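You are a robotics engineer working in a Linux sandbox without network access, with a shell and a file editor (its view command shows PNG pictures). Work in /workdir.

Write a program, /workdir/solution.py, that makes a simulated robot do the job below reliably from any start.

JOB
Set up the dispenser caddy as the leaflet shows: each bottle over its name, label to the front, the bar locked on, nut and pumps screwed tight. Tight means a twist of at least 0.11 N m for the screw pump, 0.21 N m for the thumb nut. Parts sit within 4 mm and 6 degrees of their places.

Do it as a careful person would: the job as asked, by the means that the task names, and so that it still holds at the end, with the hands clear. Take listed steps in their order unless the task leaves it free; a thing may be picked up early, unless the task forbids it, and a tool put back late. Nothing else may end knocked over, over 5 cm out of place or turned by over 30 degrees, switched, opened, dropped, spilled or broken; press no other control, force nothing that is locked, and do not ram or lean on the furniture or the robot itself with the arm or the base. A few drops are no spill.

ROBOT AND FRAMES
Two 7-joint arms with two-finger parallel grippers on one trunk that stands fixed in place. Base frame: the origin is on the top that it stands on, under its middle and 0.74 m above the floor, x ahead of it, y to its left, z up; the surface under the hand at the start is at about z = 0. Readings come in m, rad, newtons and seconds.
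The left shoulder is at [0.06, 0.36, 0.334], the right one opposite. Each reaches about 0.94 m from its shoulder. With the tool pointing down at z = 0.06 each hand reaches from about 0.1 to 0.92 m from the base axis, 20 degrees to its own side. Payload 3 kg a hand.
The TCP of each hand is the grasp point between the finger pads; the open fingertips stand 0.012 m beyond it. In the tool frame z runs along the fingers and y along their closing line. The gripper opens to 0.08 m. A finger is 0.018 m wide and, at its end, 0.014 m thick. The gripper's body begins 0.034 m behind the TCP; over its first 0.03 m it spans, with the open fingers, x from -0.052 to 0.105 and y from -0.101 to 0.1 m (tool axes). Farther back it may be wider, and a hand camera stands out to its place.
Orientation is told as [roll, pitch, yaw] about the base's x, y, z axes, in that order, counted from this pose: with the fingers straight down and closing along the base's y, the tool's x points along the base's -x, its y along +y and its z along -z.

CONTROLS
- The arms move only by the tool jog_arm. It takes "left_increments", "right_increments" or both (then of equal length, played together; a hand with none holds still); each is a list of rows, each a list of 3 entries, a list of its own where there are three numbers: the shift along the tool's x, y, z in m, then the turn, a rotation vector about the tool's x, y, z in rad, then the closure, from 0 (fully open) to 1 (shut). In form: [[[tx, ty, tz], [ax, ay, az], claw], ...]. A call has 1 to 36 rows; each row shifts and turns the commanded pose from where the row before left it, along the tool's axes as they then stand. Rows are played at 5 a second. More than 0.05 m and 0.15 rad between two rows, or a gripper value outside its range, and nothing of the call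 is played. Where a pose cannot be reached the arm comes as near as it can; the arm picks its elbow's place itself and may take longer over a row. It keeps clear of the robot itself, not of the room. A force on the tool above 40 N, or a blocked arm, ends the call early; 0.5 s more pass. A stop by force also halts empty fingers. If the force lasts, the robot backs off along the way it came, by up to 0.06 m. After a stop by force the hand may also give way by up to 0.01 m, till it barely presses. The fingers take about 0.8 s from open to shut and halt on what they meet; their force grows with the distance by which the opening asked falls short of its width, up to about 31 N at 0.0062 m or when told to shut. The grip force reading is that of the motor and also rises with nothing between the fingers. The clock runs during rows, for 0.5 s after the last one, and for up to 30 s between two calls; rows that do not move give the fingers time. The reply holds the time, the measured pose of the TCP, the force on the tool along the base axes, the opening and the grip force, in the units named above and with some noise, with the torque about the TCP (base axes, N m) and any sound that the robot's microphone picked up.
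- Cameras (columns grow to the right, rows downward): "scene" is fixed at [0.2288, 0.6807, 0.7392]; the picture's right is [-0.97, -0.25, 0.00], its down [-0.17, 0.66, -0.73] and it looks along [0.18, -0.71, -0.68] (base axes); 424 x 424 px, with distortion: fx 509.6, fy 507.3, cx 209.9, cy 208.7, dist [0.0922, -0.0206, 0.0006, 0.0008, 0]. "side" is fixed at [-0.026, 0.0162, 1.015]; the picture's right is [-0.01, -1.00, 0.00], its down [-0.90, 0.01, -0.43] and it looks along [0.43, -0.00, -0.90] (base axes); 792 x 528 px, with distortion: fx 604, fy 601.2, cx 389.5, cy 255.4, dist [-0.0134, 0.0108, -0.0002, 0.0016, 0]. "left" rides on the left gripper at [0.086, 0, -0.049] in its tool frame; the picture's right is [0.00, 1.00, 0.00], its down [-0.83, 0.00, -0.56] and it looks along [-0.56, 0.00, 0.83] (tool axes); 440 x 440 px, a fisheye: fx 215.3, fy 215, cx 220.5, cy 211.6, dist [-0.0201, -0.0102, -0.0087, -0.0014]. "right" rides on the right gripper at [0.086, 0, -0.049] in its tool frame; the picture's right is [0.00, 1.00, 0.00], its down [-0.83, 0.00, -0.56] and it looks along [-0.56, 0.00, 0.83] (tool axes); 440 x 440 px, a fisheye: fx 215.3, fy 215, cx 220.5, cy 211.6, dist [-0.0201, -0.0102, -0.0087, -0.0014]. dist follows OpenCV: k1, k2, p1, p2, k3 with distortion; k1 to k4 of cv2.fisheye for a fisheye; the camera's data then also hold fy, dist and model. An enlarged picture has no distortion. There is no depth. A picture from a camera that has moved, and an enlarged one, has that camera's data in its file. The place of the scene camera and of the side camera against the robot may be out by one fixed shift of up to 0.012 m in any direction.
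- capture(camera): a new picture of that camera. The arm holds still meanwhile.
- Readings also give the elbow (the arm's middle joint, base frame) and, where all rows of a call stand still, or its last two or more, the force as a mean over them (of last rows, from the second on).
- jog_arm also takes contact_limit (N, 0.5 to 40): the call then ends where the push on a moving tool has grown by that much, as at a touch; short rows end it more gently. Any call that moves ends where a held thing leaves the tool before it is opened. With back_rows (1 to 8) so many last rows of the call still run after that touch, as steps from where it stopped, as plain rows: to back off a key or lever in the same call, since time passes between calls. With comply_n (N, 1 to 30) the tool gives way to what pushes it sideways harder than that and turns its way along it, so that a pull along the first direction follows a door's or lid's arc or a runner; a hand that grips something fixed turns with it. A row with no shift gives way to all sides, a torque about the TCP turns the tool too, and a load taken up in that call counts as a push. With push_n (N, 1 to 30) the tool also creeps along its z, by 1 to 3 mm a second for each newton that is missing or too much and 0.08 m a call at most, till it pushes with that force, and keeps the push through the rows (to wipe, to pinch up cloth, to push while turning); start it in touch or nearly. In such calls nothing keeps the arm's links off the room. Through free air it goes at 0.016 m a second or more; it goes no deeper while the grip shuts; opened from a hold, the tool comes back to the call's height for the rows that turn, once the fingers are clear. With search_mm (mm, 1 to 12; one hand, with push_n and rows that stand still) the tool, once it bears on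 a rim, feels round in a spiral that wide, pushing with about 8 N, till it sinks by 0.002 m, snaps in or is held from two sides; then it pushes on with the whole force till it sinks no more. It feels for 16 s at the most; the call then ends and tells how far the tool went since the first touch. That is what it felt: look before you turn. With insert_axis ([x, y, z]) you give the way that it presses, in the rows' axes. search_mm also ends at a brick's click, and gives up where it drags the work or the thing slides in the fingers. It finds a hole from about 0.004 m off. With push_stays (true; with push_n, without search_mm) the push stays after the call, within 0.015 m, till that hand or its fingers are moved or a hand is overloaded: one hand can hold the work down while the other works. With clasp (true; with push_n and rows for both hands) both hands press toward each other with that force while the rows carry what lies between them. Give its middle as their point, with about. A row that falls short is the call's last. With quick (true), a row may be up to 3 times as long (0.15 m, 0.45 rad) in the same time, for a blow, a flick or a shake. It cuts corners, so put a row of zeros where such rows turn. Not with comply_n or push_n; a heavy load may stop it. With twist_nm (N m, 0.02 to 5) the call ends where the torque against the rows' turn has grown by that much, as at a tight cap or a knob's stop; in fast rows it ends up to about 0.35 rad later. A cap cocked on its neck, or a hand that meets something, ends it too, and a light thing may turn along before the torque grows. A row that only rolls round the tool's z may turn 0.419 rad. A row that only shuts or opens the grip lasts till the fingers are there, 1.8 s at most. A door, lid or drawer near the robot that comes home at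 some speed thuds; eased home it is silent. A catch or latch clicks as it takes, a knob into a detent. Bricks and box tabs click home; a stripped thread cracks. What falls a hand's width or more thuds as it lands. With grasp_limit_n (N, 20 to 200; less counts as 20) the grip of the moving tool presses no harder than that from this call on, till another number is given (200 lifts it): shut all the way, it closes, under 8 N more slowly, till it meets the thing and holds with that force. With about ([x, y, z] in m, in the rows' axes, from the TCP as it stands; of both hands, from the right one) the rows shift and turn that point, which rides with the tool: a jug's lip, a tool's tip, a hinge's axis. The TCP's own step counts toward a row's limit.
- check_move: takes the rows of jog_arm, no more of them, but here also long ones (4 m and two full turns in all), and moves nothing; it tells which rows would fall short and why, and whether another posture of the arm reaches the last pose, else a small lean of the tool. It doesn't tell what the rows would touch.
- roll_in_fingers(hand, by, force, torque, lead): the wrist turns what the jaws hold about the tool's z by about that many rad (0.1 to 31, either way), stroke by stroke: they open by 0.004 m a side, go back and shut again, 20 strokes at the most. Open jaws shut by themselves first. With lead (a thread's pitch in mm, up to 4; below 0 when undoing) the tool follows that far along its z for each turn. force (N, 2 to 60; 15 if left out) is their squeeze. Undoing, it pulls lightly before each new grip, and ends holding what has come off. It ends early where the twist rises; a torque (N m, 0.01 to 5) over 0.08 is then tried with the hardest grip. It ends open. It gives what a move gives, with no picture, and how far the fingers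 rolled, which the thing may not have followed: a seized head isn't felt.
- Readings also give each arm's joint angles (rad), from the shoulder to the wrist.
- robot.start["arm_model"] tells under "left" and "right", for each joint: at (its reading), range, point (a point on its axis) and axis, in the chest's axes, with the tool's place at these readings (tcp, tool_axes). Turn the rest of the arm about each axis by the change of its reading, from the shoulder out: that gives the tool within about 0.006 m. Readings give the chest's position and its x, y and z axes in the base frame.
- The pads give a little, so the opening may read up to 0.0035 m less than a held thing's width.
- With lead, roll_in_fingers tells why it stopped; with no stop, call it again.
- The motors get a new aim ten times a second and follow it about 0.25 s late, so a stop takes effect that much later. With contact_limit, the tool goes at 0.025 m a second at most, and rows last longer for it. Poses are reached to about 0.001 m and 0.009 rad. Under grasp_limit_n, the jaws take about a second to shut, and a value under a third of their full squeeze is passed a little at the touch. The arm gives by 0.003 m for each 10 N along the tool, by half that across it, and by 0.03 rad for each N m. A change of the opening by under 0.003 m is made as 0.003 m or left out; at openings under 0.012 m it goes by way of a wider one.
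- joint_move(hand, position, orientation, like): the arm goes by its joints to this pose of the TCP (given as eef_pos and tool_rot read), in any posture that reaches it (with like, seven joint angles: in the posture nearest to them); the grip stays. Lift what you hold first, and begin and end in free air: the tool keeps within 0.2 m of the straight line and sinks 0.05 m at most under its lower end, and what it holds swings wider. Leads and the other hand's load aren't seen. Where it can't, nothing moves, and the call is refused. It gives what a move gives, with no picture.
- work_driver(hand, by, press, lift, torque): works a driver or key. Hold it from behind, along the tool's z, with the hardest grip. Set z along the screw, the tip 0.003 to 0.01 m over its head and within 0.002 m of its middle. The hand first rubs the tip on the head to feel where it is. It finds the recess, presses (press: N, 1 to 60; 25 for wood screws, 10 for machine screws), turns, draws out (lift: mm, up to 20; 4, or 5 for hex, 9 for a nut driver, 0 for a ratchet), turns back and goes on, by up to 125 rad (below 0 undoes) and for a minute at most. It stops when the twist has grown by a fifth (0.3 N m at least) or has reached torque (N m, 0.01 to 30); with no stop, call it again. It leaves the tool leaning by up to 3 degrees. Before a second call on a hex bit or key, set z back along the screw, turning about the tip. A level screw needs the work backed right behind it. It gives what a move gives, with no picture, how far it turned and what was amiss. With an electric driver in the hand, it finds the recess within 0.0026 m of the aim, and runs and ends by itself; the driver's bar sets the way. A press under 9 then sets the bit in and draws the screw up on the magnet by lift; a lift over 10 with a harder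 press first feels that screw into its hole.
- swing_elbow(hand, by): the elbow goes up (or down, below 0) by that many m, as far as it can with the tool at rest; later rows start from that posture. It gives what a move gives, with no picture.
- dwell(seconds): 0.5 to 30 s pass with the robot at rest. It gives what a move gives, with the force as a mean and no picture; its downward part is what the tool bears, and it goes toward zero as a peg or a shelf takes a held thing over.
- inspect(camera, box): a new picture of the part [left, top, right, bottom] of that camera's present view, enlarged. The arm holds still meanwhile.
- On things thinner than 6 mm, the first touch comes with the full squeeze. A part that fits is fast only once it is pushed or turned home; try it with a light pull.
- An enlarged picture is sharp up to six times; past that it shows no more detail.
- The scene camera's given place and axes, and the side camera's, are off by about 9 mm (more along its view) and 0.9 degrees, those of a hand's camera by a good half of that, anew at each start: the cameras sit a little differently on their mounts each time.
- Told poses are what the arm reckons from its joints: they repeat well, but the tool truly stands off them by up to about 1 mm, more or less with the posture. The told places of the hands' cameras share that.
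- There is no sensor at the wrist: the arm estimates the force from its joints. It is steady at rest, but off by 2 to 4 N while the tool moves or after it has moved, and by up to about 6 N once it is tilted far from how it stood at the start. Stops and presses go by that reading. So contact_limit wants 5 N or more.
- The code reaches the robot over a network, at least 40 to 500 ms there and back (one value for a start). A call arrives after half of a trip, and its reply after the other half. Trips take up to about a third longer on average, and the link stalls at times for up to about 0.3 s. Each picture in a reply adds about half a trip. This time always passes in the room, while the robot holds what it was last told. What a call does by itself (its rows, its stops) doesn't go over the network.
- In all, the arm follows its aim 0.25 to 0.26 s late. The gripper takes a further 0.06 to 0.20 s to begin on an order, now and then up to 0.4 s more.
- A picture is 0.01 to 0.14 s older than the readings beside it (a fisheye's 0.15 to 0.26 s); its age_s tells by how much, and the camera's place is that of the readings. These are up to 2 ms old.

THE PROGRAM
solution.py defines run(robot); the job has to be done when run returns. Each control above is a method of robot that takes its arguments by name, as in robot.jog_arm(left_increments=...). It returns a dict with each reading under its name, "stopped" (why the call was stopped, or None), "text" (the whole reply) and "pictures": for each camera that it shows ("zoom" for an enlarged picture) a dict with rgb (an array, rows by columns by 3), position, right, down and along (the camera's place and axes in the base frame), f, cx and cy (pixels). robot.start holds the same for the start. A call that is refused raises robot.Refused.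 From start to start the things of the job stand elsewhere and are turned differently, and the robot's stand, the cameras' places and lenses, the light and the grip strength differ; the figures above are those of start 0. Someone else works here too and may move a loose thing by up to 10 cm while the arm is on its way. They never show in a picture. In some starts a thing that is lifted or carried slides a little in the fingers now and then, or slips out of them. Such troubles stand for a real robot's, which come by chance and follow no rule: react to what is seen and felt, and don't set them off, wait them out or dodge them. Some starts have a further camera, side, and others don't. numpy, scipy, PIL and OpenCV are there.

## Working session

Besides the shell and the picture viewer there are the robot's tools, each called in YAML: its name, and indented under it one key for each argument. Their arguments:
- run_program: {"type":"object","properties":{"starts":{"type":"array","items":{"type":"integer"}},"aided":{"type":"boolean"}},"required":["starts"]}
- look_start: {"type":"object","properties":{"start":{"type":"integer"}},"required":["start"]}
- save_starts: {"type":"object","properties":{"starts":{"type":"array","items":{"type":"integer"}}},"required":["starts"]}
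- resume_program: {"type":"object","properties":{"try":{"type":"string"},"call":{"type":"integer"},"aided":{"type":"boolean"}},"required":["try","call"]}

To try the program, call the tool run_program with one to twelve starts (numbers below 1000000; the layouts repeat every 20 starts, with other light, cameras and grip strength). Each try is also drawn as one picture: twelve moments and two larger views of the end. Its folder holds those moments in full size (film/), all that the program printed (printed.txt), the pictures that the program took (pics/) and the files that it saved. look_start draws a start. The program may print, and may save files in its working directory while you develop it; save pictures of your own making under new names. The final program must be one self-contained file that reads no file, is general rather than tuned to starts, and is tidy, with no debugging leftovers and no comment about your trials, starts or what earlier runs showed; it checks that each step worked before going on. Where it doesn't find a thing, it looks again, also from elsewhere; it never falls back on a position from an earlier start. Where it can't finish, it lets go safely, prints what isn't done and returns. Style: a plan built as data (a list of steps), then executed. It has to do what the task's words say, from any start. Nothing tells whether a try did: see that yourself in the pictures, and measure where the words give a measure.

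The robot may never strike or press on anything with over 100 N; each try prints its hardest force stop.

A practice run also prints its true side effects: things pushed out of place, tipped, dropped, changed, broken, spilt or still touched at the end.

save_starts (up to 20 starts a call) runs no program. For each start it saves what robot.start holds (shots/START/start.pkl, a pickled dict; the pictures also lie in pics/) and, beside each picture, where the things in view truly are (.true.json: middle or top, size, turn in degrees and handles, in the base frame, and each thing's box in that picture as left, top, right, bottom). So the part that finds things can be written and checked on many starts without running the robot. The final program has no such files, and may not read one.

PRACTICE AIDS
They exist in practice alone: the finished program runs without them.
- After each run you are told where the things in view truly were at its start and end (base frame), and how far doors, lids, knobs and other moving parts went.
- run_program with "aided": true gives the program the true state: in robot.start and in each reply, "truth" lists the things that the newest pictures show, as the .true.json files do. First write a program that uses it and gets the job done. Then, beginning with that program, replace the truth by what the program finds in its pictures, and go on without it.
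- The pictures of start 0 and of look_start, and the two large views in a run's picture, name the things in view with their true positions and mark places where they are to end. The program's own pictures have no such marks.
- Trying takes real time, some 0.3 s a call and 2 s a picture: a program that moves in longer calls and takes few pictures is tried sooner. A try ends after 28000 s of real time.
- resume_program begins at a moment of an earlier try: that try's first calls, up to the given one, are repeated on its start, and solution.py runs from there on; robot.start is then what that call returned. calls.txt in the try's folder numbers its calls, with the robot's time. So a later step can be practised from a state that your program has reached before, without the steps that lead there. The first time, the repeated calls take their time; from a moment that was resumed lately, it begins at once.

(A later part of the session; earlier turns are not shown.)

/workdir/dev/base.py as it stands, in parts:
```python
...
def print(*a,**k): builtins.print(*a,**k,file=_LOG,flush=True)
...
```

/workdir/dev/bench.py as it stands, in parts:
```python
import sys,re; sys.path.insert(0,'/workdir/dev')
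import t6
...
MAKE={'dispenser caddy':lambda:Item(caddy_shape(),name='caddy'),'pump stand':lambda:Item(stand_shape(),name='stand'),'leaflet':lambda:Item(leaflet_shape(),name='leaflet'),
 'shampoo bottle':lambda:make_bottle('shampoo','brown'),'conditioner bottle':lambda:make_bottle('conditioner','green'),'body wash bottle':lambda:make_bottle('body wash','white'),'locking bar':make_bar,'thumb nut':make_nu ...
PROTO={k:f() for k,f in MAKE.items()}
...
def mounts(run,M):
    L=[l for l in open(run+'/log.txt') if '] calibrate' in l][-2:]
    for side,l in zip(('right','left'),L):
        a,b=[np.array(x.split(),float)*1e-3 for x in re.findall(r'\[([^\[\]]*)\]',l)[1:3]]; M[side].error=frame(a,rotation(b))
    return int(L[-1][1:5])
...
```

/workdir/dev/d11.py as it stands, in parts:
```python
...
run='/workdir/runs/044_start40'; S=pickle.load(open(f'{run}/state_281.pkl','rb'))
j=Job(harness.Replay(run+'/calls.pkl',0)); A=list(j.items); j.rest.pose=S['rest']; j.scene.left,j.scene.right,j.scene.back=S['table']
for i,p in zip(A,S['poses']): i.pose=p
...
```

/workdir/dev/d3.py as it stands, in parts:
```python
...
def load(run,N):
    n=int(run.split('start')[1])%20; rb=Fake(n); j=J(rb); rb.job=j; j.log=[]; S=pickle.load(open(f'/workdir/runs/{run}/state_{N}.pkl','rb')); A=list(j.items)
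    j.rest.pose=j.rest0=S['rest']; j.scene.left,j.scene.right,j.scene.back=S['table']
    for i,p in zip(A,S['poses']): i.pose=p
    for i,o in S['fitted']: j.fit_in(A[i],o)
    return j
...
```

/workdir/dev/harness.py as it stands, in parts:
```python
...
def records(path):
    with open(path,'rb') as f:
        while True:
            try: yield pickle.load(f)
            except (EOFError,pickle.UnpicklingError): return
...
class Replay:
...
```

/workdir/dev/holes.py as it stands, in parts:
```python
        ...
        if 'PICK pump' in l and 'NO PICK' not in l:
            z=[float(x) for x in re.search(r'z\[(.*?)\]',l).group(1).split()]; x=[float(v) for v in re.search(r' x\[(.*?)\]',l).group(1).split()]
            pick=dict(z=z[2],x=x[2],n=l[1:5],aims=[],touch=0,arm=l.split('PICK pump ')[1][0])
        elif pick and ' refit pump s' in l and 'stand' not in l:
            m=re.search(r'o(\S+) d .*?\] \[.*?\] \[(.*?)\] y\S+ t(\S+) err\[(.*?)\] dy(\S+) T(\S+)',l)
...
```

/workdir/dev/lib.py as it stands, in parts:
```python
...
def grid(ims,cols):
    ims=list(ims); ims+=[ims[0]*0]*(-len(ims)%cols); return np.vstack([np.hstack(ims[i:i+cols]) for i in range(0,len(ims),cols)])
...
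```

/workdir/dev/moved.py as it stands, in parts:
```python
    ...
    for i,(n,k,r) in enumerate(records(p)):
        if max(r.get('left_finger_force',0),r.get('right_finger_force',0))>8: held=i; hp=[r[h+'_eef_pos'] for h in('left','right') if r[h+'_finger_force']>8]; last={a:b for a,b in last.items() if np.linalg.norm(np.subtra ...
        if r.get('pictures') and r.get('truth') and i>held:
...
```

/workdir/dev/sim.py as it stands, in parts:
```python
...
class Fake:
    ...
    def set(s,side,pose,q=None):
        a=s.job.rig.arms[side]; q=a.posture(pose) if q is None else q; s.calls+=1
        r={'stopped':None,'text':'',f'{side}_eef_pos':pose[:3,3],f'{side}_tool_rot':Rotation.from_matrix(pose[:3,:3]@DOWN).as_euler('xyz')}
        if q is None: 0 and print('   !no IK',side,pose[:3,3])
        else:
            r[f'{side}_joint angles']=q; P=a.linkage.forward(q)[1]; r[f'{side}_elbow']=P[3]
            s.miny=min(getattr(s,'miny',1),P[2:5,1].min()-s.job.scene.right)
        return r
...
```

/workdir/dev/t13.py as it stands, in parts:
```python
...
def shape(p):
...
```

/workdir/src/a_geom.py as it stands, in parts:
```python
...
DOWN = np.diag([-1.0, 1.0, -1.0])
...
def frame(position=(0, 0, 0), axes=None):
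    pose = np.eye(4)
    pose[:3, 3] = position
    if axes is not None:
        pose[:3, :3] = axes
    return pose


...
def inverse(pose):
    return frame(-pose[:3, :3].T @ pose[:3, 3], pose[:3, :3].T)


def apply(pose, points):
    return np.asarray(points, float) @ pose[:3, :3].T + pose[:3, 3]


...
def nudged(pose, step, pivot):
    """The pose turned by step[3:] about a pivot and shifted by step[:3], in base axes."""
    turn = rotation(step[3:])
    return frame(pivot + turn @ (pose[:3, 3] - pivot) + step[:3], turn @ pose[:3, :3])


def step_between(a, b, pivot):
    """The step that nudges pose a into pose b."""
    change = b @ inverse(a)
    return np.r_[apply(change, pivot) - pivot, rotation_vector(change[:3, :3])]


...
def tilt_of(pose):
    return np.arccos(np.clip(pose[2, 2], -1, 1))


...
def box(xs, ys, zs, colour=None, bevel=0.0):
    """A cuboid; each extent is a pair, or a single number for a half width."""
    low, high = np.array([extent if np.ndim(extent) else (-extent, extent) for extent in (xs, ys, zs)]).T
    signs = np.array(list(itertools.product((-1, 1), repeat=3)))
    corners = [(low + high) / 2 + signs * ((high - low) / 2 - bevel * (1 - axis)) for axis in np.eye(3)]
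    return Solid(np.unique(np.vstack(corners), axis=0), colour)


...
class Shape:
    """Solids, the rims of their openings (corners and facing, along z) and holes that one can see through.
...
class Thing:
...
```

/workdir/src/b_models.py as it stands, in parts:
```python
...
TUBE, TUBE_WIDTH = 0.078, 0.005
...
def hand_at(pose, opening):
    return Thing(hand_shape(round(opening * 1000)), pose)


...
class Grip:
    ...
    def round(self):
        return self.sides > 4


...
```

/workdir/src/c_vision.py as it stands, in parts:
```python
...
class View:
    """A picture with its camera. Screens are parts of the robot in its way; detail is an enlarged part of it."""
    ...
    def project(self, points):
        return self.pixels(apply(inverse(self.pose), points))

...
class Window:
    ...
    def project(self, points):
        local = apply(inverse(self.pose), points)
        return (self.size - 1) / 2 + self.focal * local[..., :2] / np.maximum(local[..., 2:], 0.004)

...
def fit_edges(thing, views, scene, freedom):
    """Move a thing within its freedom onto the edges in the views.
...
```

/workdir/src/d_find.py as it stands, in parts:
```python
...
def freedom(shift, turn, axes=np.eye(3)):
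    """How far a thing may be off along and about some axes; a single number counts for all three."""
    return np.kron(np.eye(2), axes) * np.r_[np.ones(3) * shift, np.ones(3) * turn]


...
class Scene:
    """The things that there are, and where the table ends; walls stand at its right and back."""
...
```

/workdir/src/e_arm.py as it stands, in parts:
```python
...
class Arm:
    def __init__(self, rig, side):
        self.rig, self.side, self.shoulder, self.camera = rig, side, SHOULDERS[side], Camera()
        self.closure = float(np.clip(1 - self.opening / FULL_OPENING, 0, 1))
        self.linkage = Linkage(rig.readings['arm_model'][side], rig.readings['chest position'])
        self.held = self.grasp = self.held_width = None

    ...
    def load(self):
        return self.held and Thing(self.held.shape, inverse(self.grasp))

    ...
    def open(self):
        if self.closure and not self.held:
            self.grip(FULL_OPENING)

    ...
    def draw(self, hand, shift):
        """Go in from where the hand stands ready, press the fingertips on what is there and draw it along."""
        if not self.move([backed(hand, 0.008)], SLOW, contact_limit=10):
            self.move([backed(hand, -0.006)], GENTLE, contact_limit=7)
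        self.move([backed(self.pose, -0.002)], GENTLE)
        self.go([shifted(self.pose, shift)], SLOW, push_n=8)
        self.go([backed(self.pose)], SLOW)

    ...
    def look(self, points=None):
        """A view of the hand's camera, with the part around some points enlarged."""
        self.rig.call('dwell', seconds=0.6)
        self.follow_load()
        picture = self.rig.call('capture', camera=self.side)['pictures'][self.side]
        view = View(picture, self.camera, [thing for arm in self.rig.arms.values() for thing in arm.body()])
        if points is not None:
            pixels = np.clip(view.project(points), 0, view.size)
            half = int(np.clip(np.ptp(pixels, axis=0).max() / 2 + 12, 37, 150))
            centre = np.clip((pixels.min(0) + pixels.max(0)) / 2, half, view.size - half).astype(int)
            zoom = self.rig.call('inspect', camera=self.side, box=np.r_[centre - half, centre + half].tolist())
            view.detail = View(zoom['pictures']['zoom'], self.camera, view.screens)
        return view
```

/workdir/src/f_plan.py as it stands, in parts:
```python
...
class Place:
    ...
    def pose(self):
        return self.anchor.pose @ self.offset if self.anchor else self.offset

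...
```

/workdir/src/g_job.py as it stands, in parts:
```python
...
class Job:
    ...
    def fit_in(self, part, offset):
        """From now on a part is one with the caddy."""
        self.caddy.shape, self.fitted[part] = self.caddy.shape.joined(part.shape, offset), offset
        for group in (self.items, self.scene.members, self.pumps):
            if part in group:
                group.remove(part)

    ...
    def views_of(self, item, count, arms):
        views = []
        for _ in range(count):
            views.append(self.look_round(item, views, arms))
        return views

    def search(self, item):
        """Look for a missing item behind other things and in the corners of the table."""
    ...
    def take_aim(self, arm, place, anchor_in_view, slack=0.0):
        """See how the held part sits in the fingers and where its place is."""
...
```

```bash
cd /workdir/dev && cat > heldset.py <<'EOF'
"""collects (prior pose, view, scene, truth) of pumps that were picked lying and are aimed upright -> /tmp/held.pkl"""
import sys; sys.path.insert(0,'/workdir/dev')
import bench,t6,glob
from bench import *
out=[]
for run in sorted(glob.glob('/workdir/runs/0[3-9]*')):
    if not os.path.exists(run+'/log.txt') or run[14:17]<'036': continue
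    L=open(run+'/log.txt').read().split('\n'); cases=[]
    for i,l in enumerate(L):
        if '] PICK pump' in l and float(re.search(r'z\[(.*?)\]',l).group(1).split()[2])>-.9:
            R=[m for m in L[i+1:i+12] if ' refit pump s' in m and 'stand' not in m]
            if len(R)<2 or any('SET' in m or 'trouble' in m for m in L[i+1:L.index(R[1])]): continue
            n=[np.array(x.split(),float) for x in re.findall(r'\[([^\[\]]*)\]',R[0])[1:4]]
            if float(re.findall(r'\[([^\[\]]*)\]',R[1])[3].split()[2])>120: cases.append((int(l[1:5]),int(R[0][1:5]),int(R[1][1:5]),n))
    if not cases: continue
    Rr=list(harness.records(run+'/calls.pkl')); P=harness.Replay(run+'/calls.pkl',0)
    if 'arm_model' not in P.start: continue
    for pick,a,b,n in cases:
        N=max(int(f.split('_')[-1][:-4]) for f in glob.glob(run+'/state_*') if int(f.split('_')[-1][:-4])<=pick); S=pickle.load(open(f'{run}/state_{N}.pkl','rb'))
        V,M=views_of(run,b-2,b); v=V[-1]
        for s,(e,t) in zip(('left','right'),S['cams']): M[s].error,M[s].table=e,t
        k=next(i for i in range(a,b) if Rr[i][2].get(v.side+'_finger_force',0)>10); r=Rr[k+1][2]
        hand=frame(r[v.side+'_eef_pos'],Rotation.from_euler('xyz',r[v.side+'_tool_rot']).as_matrix()@DOWN)
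        idx=min((7,8,9),key=lambda i:9 if S['poses'][i] is None else np.linalg.norm(S['poses'][i][:3,3]-hand[:3,3])); p=S['poses'][idx]
        p=nudged(p,np.r_[n[0]*1e-3,np.radians(n[1])],p[:3,3]); grasp=inverse(p)@hand
        T=min((t for t in v.truth if t['name']=='screw pump'),key=lambda t:np.linalg.norm(t['centre']-v.hand[:3,3]))
        out.append(dict(tag=f'{run[14:]}:{b}',S=S,idx=idx,grasp=grasp,T=T,run=run,pic=[Rr[v.i][2]['pictures'][v.side],Rr[v.i+1][2]['pictures']['zoom']],read={k:x for k,x in Rr[v.i][2].items() if k!='pictures'},side=v.side,hand=v.hand,opening=v.opening))
        print(out[-1]['tag'],(grasp[:3,3]*1e3).round(1),grasp[2,:3].round(2),T['tilt'],v.opening,flush=True)
pickle.dump(out,open('/workdir/dev/held.pkl','wb'))
EOF
cat > t20.py <<'EOF'
"""take_aim on held.pkl; -p tags draws prior and fit"""
import sys; sys.path.insert(0,'/workdir/dev')
import bench,t6
from bench import *
if os.environ.get('PRE'): exec(os.environ['PRE'],vars(t6)); globals().update({k:v for k,v in vars(t6).items() if not k.startswith('__')})
class Rb: start=pickle.load(open('/workdir/shots/0/start.pkl','rb'))
def case(c):
    j=Job(Rb); A=list(j.items); S=c['S']; j.rest.pose=S['rest']; j.scene.left,j.scene.right,j.scene.back=S['table']
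    for i,p in zip(A,S['poses']): i.pose=p
    for i,o in S['fitted']: j.fit_in(A[i],o)
    for a,(e,t) in zip(j.arms,S['cams']): a.camera.error,a.camera.table=e,t
    arm=j.rig.arms[c['side']]; j.rig.readings.update({k:v for k,v in c['read'].items() if k!='truth'}); j.rig.readings.update({c['side']+'_eef_pos':c['hand'][:3,3],c['side']+'_tool_rot':Rotation.from_matrix(c['hand'][:3,:3]@DOWN).as_euler('xyz'),c['side']+'_gripper_width':c['opening']})
    un=lambda p:dict(p,rgb=cv2.imdecode(p['rgb'],1)); v=View(un(c['pic'][0]),arm.camera,[hand_at(c['hand'],c['opening'])]); v.detail=View(un(c['pic'][1]),arm.camera,v.screens)
    part=A[c['idx']]; part.pose=c['hand']@inverse(c['grasp']); arm.held,arm.grasp=part,c['grasp']; arm.look=lambda *a:v
    return j,arm,part,v
if __name__=='__main__':
  ims=[]
  for c in pickle.load(open('/workdir/dev/held.pkl','rb')):
    if sys.argv[1:] and not any(t in c['tag'] for t in sys.argv[1:]): continue
    j,arm,part,v=case(c); p0=part.pose; H=c['hand'][:3,:3]
    def e(p):
        pts=apply(p,part.shape.corners); m=apply(p,(part.shape.low+part.shape.high)/2)
        return f"t{np.degrees(tilt_of(p)):4.1f} e{((m-c['T']['centre'])*1e3).round(1)}"
    j.take_aim(arm,j.holes[0],False); st=step_between(p0,part.pose,c['hand'][:3,3])
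    print(c['tag'].ljust(17),c['grasp'][2,0].round(2),'T',c['T']['tilt'],'prior',e(p0),'fit',e(part.pose),'step',(st[:3]@H*1e3).round(1),np.degrees(st[3:]@H).round(1),'tip',((apply(part.pose,-TUBE*Z)-apply(p0,-TUBE*Z))*1e3).round(1),flush=True)
    for p in (p0,part.pose):
        im=draw(v.detail,[Thing(part.shape,p)],sc=1); px=v.detail.project(part.corners); lo,hi=np.maximum(px.min(0)-40,0).astype(int),(px.max(0)+40).astype(int); im=im[lo[1]:hi[1],lo[0]:hi[0]]
        s=600/im.shape[0]; im=cv2.resize(im,None,fx=s,fy=s)[:600,:300]; ims.append(np.pad(im,((0,600-im.shape[0]),(0,300-im.shape[1]),(0,0))))
  if sys.argv[1:]: cv2.imwrite('v/a.png',grid(ims,min(len(ims),4)))
EOF
export OMP_NUM_THREADS=1; python3 heldset.py; python3 t20.py
```

```text
036_start20:932 [ 7.5  3.1 20.4] [ 0.87 -0.   -0.5 ] 1 0.0289
036_start20:1199 [ 6.1  2.1 23.1] [-0.71 -0.   -0.71] 0 0.0286
036_start25:1141 [-6.   3.7 22.3] [-0.71 -0.   -0.7 ] 0 0.0283
036_start26:1377 [ 7.2  3.1 21.4] [-0.86 -0.   -0.5 ] 0 0.0288
036_start31:1192 [ 2.1  0.8 17.8] [-0.7  -0.   -0.71] 1 0.0287
036_start36:1289 [ 6.8  1.  23.3] [-0.71 -0.   -0.71] 0 0.0288
044_start22:1234 [ 7.5  3.8 20.5] [ 0.87 -0.   -0.5 ] 0 0.0291
044_start23:1107 [ 7.3  2.5 20.7] [ 0.87  0.   -0.5 ] 0 0.029
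044_start45:1131 [-6.8  4.9 20.4] [-0.86 -0.   -0.51] 1 0.0281
044_start54:1055 [ 7.7  3.6 20.8] [-0.86 -0.   -0.5 ] 6 0.0283
044_start55:1065 [ 6.3  2.6 22.9] [-0.71 -0.   -0.71] 0 0.0286
046_start46:103 [ 7.5  3.4 20.1] [-0.87 -0.   -0.5 ] 1 0.0289
046_start46:290 [ 7.9  2.7 21. ] [-0.87  0.   -0.5 ] 1 0.0289
036_start20:932   0.87 T 1 prior t 0.1 e[ 0.4  0.4 -1.6] fit t 0.1 e[ 0.4  0.7 -1.6] step [-0.2 -0.6 -0.4] [-1.3  0.1  0.7] tip [-0.1  0.5 -0. ]
036_start20:1199  -0.71 T 0 prior t 0.1 e[-1.1 -1.4 -0.8] fit t 0.1 e[-0.3 -1.5 -0. ] step [-0.8  0.6 -0.2] [-0.2 -0.1 -0.1] tip [ 0.9 -0.2  0.7]
036_start25:1141  -0.71 T 0 prior t 0.2 e[-0.9 -3.2  0.3] fit t 1.7 e[-1.7  0.7  0.5] step [-1.9  0.4  2.2] [ 1.4 -1.9  1.4] tip [-1.4  6.   0.1]
036_start26:1377  -0.86 T 0 prior t 0.3 e[ 0.1 -0.4 -1.9] fit t 0.2 e[-0.1 -0.3 -0.4] step [-1.4  0.1 -0.7] [-0.1 -0.2 -0.1] tip [-0.3  0.3  1.6]
036_start31:1192  -0.7 T 1 prior t 0.4 e[ 0.2  1.6 -0.2] fit t 0.4 e[-0.2  1.7  0.3] step [-0.3  0.4 -0.3] [ 0.5 -0.   0.5] tip [-0.4  0.   0.4]
036_start36:1289  -0.71 T 0 prior t 0.1 e[-0.   0.3 -2.2] fit t 0.3 e[-1.   1.7 -0.5] step [-0.5 -1.3 -1.8] [ 0.3 -0.2  0.1] tip [-1.2  1.4  1.6]
044_start22:1234  0.87 T 0 prior t 0.1 e[-0.3 -0.4 -0.6] fit t 0.1 e[-0.4  0.1 -0.7] step [0.  0.2 0.2] [-1.3 -0.   0.7] tip [ 0.1  0.4 -0.1]
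044_start23:1107  0.87 T 0 prior t 0.2 e[-1.2 -0.2 -1.2] fit t 0.1 e[ 0.3  0.5 -0.4] step [ 1.  -1.5  0.2] [-0.3  0.3  0.1] tip [1.8 0.5 0.8]
044_start45:1131  -0.86 T 1 prior t 0.1 e[-0.4 -3.  -0.2] fit t 1.6 e[-0.9  3.3  2.3] step [-6.2 -0.7  4.8] [-0.1  1.5 -0. ] tip [-0.3  4.7  2.7]
044_start54:1055  -0.86 T 6 prior t 0.1 e[-4.2  2.6  4.2] fit t 6.9 e[-4.   2.2  1.7] step [-0.8  1.1  4. ] [4.7 7.  2.8] tip [ 6.9 -4.5 -1.6]
044_start55:1065  -0.71 T 0 prior t 0.1 e[-0.3  0.7  0.2] fit t 0.1 e[-0.8  0.7  0.4] step [-0.2  0.5 -0. ] [-0.  -0.1 -0.1] tip [-0.5  0.1  0.2]
046_start46:103   -0.87 T 1 prior t 0.4 e[ 0.7 -0.5 -0.5] fit t 4.6 e[-2.3  5.2  2.5] step [-2.7  0.7  1.1] [ 4.8 -5.   2.7] tip [-5.5  9.4  2.8]
046_start46:290   -0.87 T 1 prior t 0.4 e[-1.4  3.9 -0.5] fit t 3.6 e[-2.4  3.2  1.8] step [-0.4  0.5 -2.4] [-2.6 -3.2 -1.5] tip [-3.   2.4  2.2]
```

```bash
cd /workdir/dev && export OMP_NUM_THREADS=1; python3 t20.py 46:103 45:1131 >/dev/null
```

```text
(no output)
```

View /workdir/dev/v/a.png

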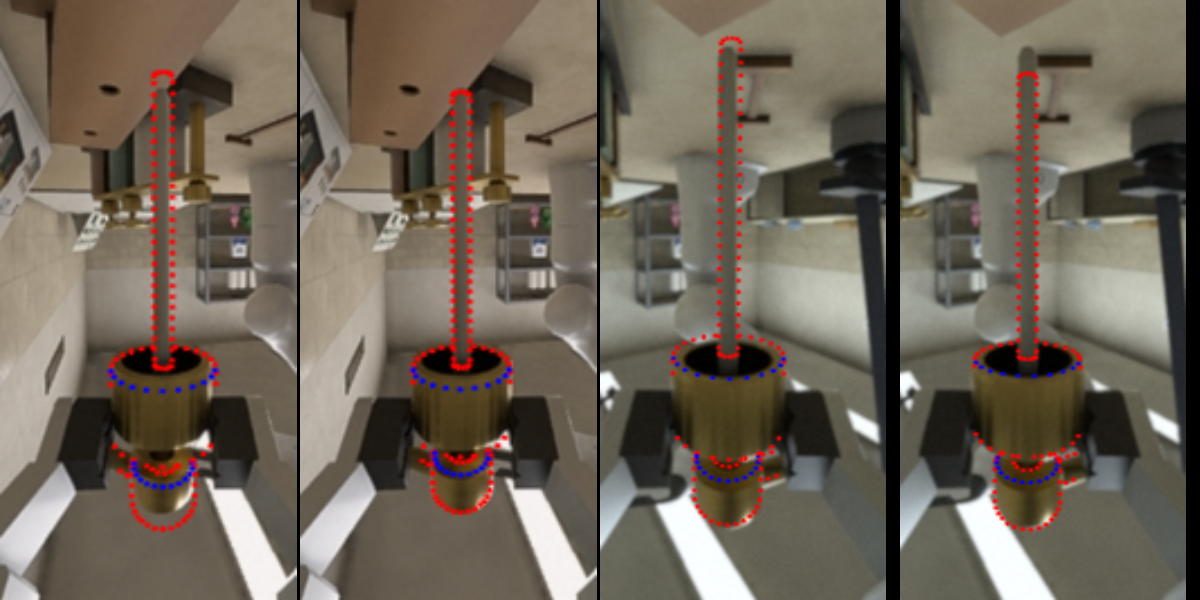

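```bash
cd /workdir/dev && export OMP_NUM_THREADS=1; python3 - <<'EOF'
import pickle,numpy as np,cv2
np.set_printoptions(precision=4,suppress=True,linewidth=200)
for c in pickle.load(open('held.pkl','rb')):
    a,b=c['pic']; e=c['S']['cams'][c['side']=='right'][0]
    print(c['tag'],'angle',np.degrees(np.arccos(np.clip(np.dot(a['along'],b['along']),-1,1))).round(2),'pos',np.subtract(a['position'],b['position']),'f',a['f'],round(b['f']),'c',round(b['cx']),round(b['cy']),cv2.imdecode(b['rgb'],1).shape[:2],'err',(e[:3,3]*1e3).round(1),(cv2.Rodrigues(e[:3,:3])[0].ravel()*1e3).round(1))
print(b.keys(),c['T'])
EOF
```

```text
036_start20:932 angle 0.0 pos [0. 0. 0.] f 215.3 530 c 276 -6 (440, 440) err [-3.4  6.6 11.4] [ 0.7 -2.   0.3]
036_start20:1199 angle 0.0 pos [0.     0.     0.0001] f 215.3 247 c 182 180 (440, 440) err [-2.2 -2.2 -4.3] [ 5.4 -8.3 -2.9]
036_start25:1141 angle 0.0 pos [0. 0. 0.] f 215.3 219 c 269 189 (440, 440) err [4.8 2.3 4.3] [0.3 6.8 1.1]
036_start26:1377 angle 0.0 pos [0. 0. 0.] f 215.3 202 c 178 233 (440, 440) err [-2.5  1.5 -2.8] [  5.  -10.1  -0.4]
036_start31:1192 angle 0.0 pos [0. 0. 0.] f 215.3 135 c 151 151 (440, 440) err [ 0.3  6.2 12.4] [ 1.2  3.9 -0.3]
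036_start36:1289 angle 0.0 pos [ 0.     -0.0001  0.    ] f 215.3 234 c 187 185 (440, 440) err [ 2.  -1.   0.7] [0.3 3.7 3.7]
044_start22:1234 angle 0.0 pos [0. 0. 0.] f 215.3 683 c 309 -21 (440, 440) err [  2.2   2.5 -10.6] [-0.3 -0.3  3.6]
044_start23:1107 angle 0.78 pos [0. 0. 0.] f 215.3 535 c 282 -56 (440, 440) err [-0.2 -1.9  4.8] [ 3.2 -1.3 -4.4]
044_start45:1131 angle 0.0 pos [0. 0. 0.] f 215.3 135 c 288 151 (440, 440) err [ 3.  -8.1 10.4] [-3.1  5.8  0.3]
044_start54:1055 angle 0.86 pos [0.0001 0.     0.    ] f 215.3 200 c 190 208 (440, 440) err [-1.2 -3.4  0.3] [ 8.6 13.4  6.4]
044_start55:1065 angle 0.56 pos [0. 0. 0.] f 215.3 239 c 190 186 (440, 440) err [-0.9 -2.3 -2.7] [2.  3.1 0.6]
046_start46:103 angle 0.74 pos [0. 0. 0.] f 215.3 170 c 186 212 (440, 440) err [-1.3 -3.2 14.2] [-4.4 -3.  -5.4]
046_start46:290 angle 0.0 pos [0. 0. 0.] f 215.3 173 c 192 219 (440, 440) err [-1.3 -3.2 14.2] [-4.4 -3.  -5.4]
dict_keys(['position', 'right', 'down', 'along', 'f', 'cx', 'cy', 'age_s', 'rgb']) {'name': 'screw pump', 'centre': [0.362, -0.2, 0.179], 'size': [0.03, 0.048, 0.119], 'yaw': -80.0, 'tilt': 1, 'foot_top_z': [0.119, 0.238]}
```

```bash
cd /workdir/dev && export OMP_NUM_THREADS=1; python3 - <<'EOF'
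import pickle,numpy as np,harness,glob
for p in ['../shots/0','../shots/5','../shots/6']:
    s=pickle.load(open(p+'/start.pkl','rb'))
    for k,v in s['pictures'].items(): print(p[-1],k,v['f'],v.get('fy'),v['cx'],v['cy'],v.get('dist'))
for p in ['044_start46','044_start45']:
    s=next(harness.records(f'../runs/{p}/calls.pkl'))[2]
    for k,v in s['pictures'].items(): print(p,k,v['f'],v.get('fy'),v['cx'],v['cy'],v.get('dist'))
EOF
grep -h calibrate ../runs/044_*/log.txt ../runs/036_*/log.txt | cut -c18-130
```

```text
0 scene 509.6 507.3 209.9 208.7 [ 0.09 -0.02  0.    0.    0.  ]
0 right 215.3 215.0 220.5 211.6 [-0.02 -0.01 -0.01 -0.  ]
0 left 215.3 215.0 220.5 211.6 [-0.02 -0.01 -0.01 -0.  ]
0 side 604.0 601.2 389.5 255.4 [-0.01  0.01 -0.    0.    0.  ]
5 scene 566.5 563.9 209.9 208.7 [ 0.09 -0.02  0.    0.    0.  ]
5 right 215.3 215.0 220.5 211.6 [-0.02 -0.01 -0.01 -0.  ]
5 left 215.3 215.0 220.5 211.6 [-0.02 -0.01 -0.01 -0.  ]
5 side 695.5 692.3 389.5 255.4 [-0.01  0.01 -0.    0.    0.  ]
6 scene 459.5 457.4 209.9 208.7 [ 0.09 -0.02  0.    0.    0.  ]
6 right 215.3 215.0 220.5 211.6 [-0.02 -0.01 -0.01 -0.  ]
6 left 215.3 215.0 220.5 211.6 [-0.02 -0.01 -0.01 -0.  ]
6 side 721.7 718.3 389.5 255.4 [-0.01  0.01 -0.    0.    0.  ]
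044_start46 scene 522.9 520.5 209.9 208.7 [ 0.09 -0.02  0.    0.    0.  ]
044_start46 right 215.3 215.0 220.5 211.6 [-0.02 -0.01 -0.01 -0.  ]
044_start46 left 215.3 215.0 220.5 211.6 [-0.02 -0.01 -0.01 -0.  ]
044_start46 side 564.5 561.9 389.5 255.4 [-0.01  0.01 -0.    0.    0.  ]
044_start45 scene 390.2 388.4 209.9 208.7 [ 0.09 -0.02  0.    0.    0.  ]
044_start45 right 215.3 215.0 220.5 211.6 [-0.02 -0.01 -0.01 -0.  ]
044_start45 left 215.3 215.0 220.5 211.6 [-0.02 -0.01 -0.01 -0.  ]
044_start45 side 721.7 718.3 389.5 255.4 [-0.01  0.01 -0.    0.    0.  ]
 calibrate 0.66 [  2.2   2.5 -10.6] [-0.3 -0.3  3.6] [432.   64.7   0. ] y-101 t0.0 err[-0.  -0.3  0. ] dy-0 T0
 calibrate 1.0 [-3.3 -2.9 -5.2] [5.3 9.7 6.4] [431.7  64.3   0. ] y-101 t0.0 err[-0.3 -0.7  0. ] dy-0 T0
 calibrate 1.06 [-0.2 -1.9  4.8] [ 3.2 -1.3 -4.4] [404.8 120.8   0. ] y-77 t0.0 err[0.8 0.8 0. ] dy0 T0
 calibrate 0.86 [ 0.5 -2.6  1.8] [ 9.7 -5.5 -5.5] [404.9 120.1   0. ] y-77 t0.0 err[0.9 0.1 0. ] dy0 T0
 calibrate 1.0 [ 5.7 -8.  -6.2] [ 6.   7.5 -1.5] [370.  -22.8  -0. ] y-118 t0.0 err[-0.  -0.8 -0. ] dy-0 T0
 calibrate 0.78 [ 0.5 -0.1 -8.2] [-2.1  2.2  1.4] [370.8 -21.5  -0. ] y-118 t0.0 err[ 0.8  0.5 -0. ] dy0 T0
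 calibrate 1.57 [ 0.5  3.3 -7.3] [-2.9  1.1 -2.6] [403.7  59.7   0. ] y-84 t0.0 err[-0.3  0.7  0. ] dy-1 T0
 calibrate 0.86 [ 4.5 -0.6 10. ] [ 8.5  5.4 -0.4] [403.4  58.9   0. ] y-83 t0.0 err[-0.6 -0.1  0. ] dy-0 T0
 calibrate 0.5 [ 3.  -8.1 10.4] [-3.1  5.8  0.3] [406.4 103.3  -0. ] y-114 t0.0 err[ 0.4  0.3 -0. ] dy1 T0
 calibrate 0.65 [-6.6 -7.  -5.7] [-3.9  4.   3.8] [406.4 102.2  -0. ] y-115 t0.0 err[ 0.4 -0.8 -0. ] dy0 T0
 calibrate 0.84 [-1.3 -3.2 14.2] [-4.4 -3.  -5.4] [376.4  -1.6  -0. ] y-70 t0.0 err[-0.6 -0.6 -0. ] dy0 T0
 calibrate 1.15 [ 4.4  1.6 -2.2] [-0.7 -2.4  2.2] [377.1  -1.4  -0. ] y-70 t0.0 err[ 0.1 -0.4 -0. ] dy-0 T0
 calibrate 0.92 [-1.2 -3.4  0.3] [ 8.6 13.4  6.4] [385.5  39.4  -0. ] y-87 t0.0 err[ 0.5 -0.6 -0. ] dy-0 T0
 calibrate 0.71 [ 0.   2.7 -2.5] [-2.1  8.7  4.6] [385.   40.7  -0. ] y-87 t0.0 err[-0.   0.7 -0. ] dy-0 T0
 calibrate 0.75 [-0.9 -2.3 -2.7] [2.  3.1 0.6] [375.6  49.9   0. ] y-89 t0.0 err[-0.4 -0.1  0. ] dy-0 T0
 calibrate 0.91 [ 1.7 -4.3  6.6] [1.6 4.5 0.5] [376.4  50.6   0. ] y-89 t0.0 err[0.4 0.6 0. ] dy-0 T0
 calibrate 0.85 [-3.4  6.6 11.4] [ 0.7 -2.   0.3] [431.3  70.8   0. ] y-83 t0.0 err[-0.7 -0.2  0. ] dy0 T0
 calibrate 0.96 [-2.2 -2.2 -4.3] [ 5.4 -8.3 -2.9] [432.2  70.5   0. ] y-83 t0.0 err[ 0.2 -0.5  0. ] dy0 T0
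 calibrate 0.35 [4.8 2.3 4.3] [0.3 6.8 1.1] [406.5 102.3  -0. ] y-114 t0.0 err[ 0.5 -0.7 -0. ] dy1 T0
 calibrate 0.74 [ 0.6 -0.1 13.7] [ 4.7 -4.5  2.3] [407.3 102.3  -0. ] y-115 t0.0 err[ 1.3 -0.7 -0. ] dy0 T0
 calibrate 19.18 [-3.6  5.2  5.7] [14.2  2.3 -6.9] [350.2  19.8  -0. ] y-71 t0.0 err[ 22.2 -49.2  -0. ] dy0 T0
 calibrate 2.67 [-1.5  1.2 -2.6] [ 6.1 -5.2 -1.8] [343.2  19.8  -0. ] y-71 t0.0 err[ 15.2 -49.2  -0. ] dy-0 T0
 calibrate 1.02 [-2.5  1.5 -2.8] [  5.  -10.1  -0.4] [328.1  68.5  -0. ] y-72 t0.0 err[ 0.1 -0.5 -0. ] dy-1 T0
 calibrate 1.09 [ 0.1 -0.5  4.6] [ 4.7 -7.8 -0.7] [327.9  70.3  -0. ] y-71 t0.0 err[-0.1  1.3 -0. ] dy-0 T0
 calibrate 0.51 [ 0.3  6.2 12.4] [ 1.2  3.9 -0.3] [340.9  27.    0. ] y-114 t0.0 err[-0.1  0.   0. ] dy0 T0
 calibrate 0.81 [-1.8  4.3 -3.8] [ 2.9 -0.3 -2.5] [341.8  26.9   0. ] y-114 t0.0 err[ 0.8 -0.1  0. ] dy0 T0
 calibrate 0.76 [  4.7   0.5 -17.3] [-0.3  6.1 -7.7] [418.   48.6   0. ] y70 t0.0 err[ 1.  -0.4  0. ] dy1 T0
 calibrate 0.54 [ -2.8  -4.9 -12. ] [5.3 9.  6.1] [417.9  49.6   0. ] y69 t0.0 err[0.9 0.6 0. ] dy0 T0
 calibrate 0.8 [-0.6  0.4  0.8] [ 5.7 -1.7 -2.6] [384.3  39.2   0. ] y-87 t0.0 err[-0.7 -0.8  0. ] dy0 T0
 calibrate 0.86 [-5.3 -2.2  1.6] [ 2.9 -1.9  3.6] [385.4  39.9   0. ] y-86 t0.0 err[ 0.4 -0.1  0. ] dy1 T0
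 calibrate 0.78 [ 2.7 -1.7  3.8] [ 1.6  3.5 -0.3] [375.5  51.    0. ] y-89 t0.0 err[-0.5  1.   0. ] dy-0 T0
 calibrate 1.52 [ 5.6 -3.4  1.4] [-12.2  13.7   6.4] [375.1  50.3   0. ] y-89 t0.0 err[-0.9  0.3  0. ] dy0 T0
 calibrate 0.68 [3.9 0.5 2.5] [-2.2  6.  -0.7] [377.  46.   0.] y98 t0.0 err[ 1. -0.  0.] dy-0 T0
 calibrate 0.79 [ 2.  -1.   0.7] [0.3 3.7 3.7] [375.6  46.4   0. ] y98 t0.0 err[-0.4  0.4  0. ] dy0 T0
```

```bash
cd /workdir/dev && export OMP_NUM_THREADS=1; cat > t21.py <<'EOF'
"""apparent displacement of the open fingers under the calibrated camera"""
import sys; sys.path.insert(0,'/workdir/dev')
import bench,t6,glob
from bench import *
out=[];ims=[]
for run in sorted(glob.glob('/workdir/runs/036*')+glob.glob('/workdir/runs/044*')):
    V,M=views_of(run,0,125); n0=mounts(run,M)
    for side in M:
        W=[v for v in V if v.side==side and v.opening>.079][:7]; ds=[]
        for v in W:
            v.screens=[]; v.detail=None; w=v.opening/2
            sh=Shape([box(.009,sorted((s*w,s*(w+.009))),(-.006,.012),'dark') for s in(-1,1)]); t=Thing(sh,v.hand)
            o,_=fit_edges(t,[v],Scene([]),freedom(.003,0.0)); ds.append(np.r_[(t.pose[:3,3]-v.hand[:3,3])@v.pose[:3,:3]*1e3,o])
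        d=np.median(ds,0); out.append(np.r_[M[side].error[:3,3]*1e3,d]); print(run[14:],side[0],out[-1].round(1),np.std(ds,0).round(1))
        if len(ims)<4: ims.append(draw(v,[Thing(sh,v.hand)],sc=3)[750:1150,200:1150])
o=np.array(out); print('slope',np.polyfit(o[:,2],o[:,5],1),'std',o[:,3:6].std(0)); cv2.imwrite('v/a.png',cv2.resize(grid(ims,2),None,fx=.6,fy=.6))
EOF
python3 t21.py
```

```text
036_start20 l [-2.2 -2.2 -4.3 -0.4 -0.7  0.6  0.7] [0.5 0.2 0.2 0. ]
036_start20 r [-3.4  6.6 11.4  0.  -0.8  0.4  0.6] [0.3 0.4 0.3 0. ]
036_start25 l [ 0.6 -0.1 13.7  0.3 -0.9  1.1  0.7] [0.3 0.3 0.2 0. ]
036_start25 r [ 4.8  2.3  4.3  0.  -1.2  0.9  0.7] [0.6 0.4 0.2 0. ]
036_start26 l [ 0.1 -0.5  4.6  0.3 -0.2  0.3  0.7] [0.2 0.2 0.1 0. ]
036_start26 r [-2.5  1.5 -2.8 -0.7 -0.9  0.4  0.7] [0.3 0.3 0.2 0. ]
036_start31 l [-1.8  4.3 -3.8 -0.  -0.8  1.3  0.7] [0.2 0.2 0.2 0. ]
036_start31 r [ 0.3  6.2 12.4  0.1 -0.5  0.5  0.7] [0.2 0.3 0.2 0. ]
036_start32 l [ -2.8  -4.9 -12.    0.4  -1.    0.6   0.7] [0.2 0.2 0.3 0. ]
036_start32 r [  4.7   0.5 -17.3  -0.4  -1.    0.8   0.7] [0.3 0.5 0.2 0. ]
036_start34 l [-5.3 -2.2  1.6 -0.1 -0.7  0.6  0.7] [0.3 0.4 0.3 0. ]
036_start34 r [-0.6  0.4  0.8 -0.6 -0.9  0.4  0.6] [0.5 0.4 0.2 0. ]
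036_start35 l [ 5.6 -3.4  1.4 -0.2 -1.3  0.6  0.6] [0.2 0.5 0.2 0. ]
036_start35 r [ 2.7 -1.7  3.8  0.  -0.5  0.6  0.7] [0.5 0.3 0.3 0. ]
036_start36 l [ 2.  -1.   0.7 -0.6 -1.3  0.5  0.7] [0.2 0.4 0.3 0. ]
036_start36 r [ 3.9  0.5  2.5  0.2 -0.2  0.5  0.6] [0.3 0.3 0.2 0. ]
044_start22 l [-3.3 -2.9 -5.2 -0.  -1.   1.1  0.7] [0.3 0.5 0.2 0. ]
044_start22 r [  2.2   2.5 -10.6  -0.1  -0.9   1.1   0.6] [0.4 0.3 0.2 0. ]
044_start23 l [ 0.5 -2.6  1.8  0.6 -0.7  0.6  0.7] [0.3 0.3 0.4 0. ]
044_start23 r [-0.2 -1.9  4.8  0.2 -0.5  0.5  0.6] [0.5 0.5 0.2 0. ]
044_start29 l [ 0.5 -0.1 -8.2  0.3 -0.9  0.9  0.7] [0.4 0.2 0.3 0. ]
044_start29 r [ 5.7 -8.  -6.2 -0.1 -0.7  0.4  0.7] [0.4 0.2 0.2 0. ]
044_start40 l [ 4.5 -0.6 10.  -0.4 -0.1  0.9  0.7] [0.3 0.7 0.2 0. ]
044_start40 r [ 0.5  3.3 -7.3  0.6 -0.7  0.9  0.6] [0.6 0.5 0.2 0. ]
044_start45 l [-6.6 -7.  -5.7  0.4 -0.6  0.7  0.7] [0.3 0.6 0.3 0. ]
044_start45 r [ 3.  -8.1 10.4 -0.  -0.7  1.   0.7] [0.5 0.2 0.4 0. ]
044_start46 l [ 4.4  1.6 -2.2  0.5 -0.9  1.1  0.6] [0.2 0.3 0.3 0. ]
044_start46 r [-1.3 -3.2 14.2 -0.3 -0.9  0.3  0.6] [0.4 0.4 0.2 0. ]
044_start54 l [ 0.   2.7 -2.5 -0.  -0.3  0.9  0.7] [0.4 0.2 0.2 0. ]
044_start54 r [-1.2 -3.4  0.3  0.  -0.5  0.6  0.7] [0.4 0.3 0.2 0. ]
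044_start55 l [ 1.7 -4.3  6.6  0.2 -0.8  0.7  0.7] [0.5 0.2 0.2 0. ]
044_start55 r [-0.9 -2.3 -2.7 -0.5 -0.6  0.7  0.7] [0.5 0.3 0.3 0. ]
slope [-0.01  0.7 ] std [0.35 0.3  0.26]
```

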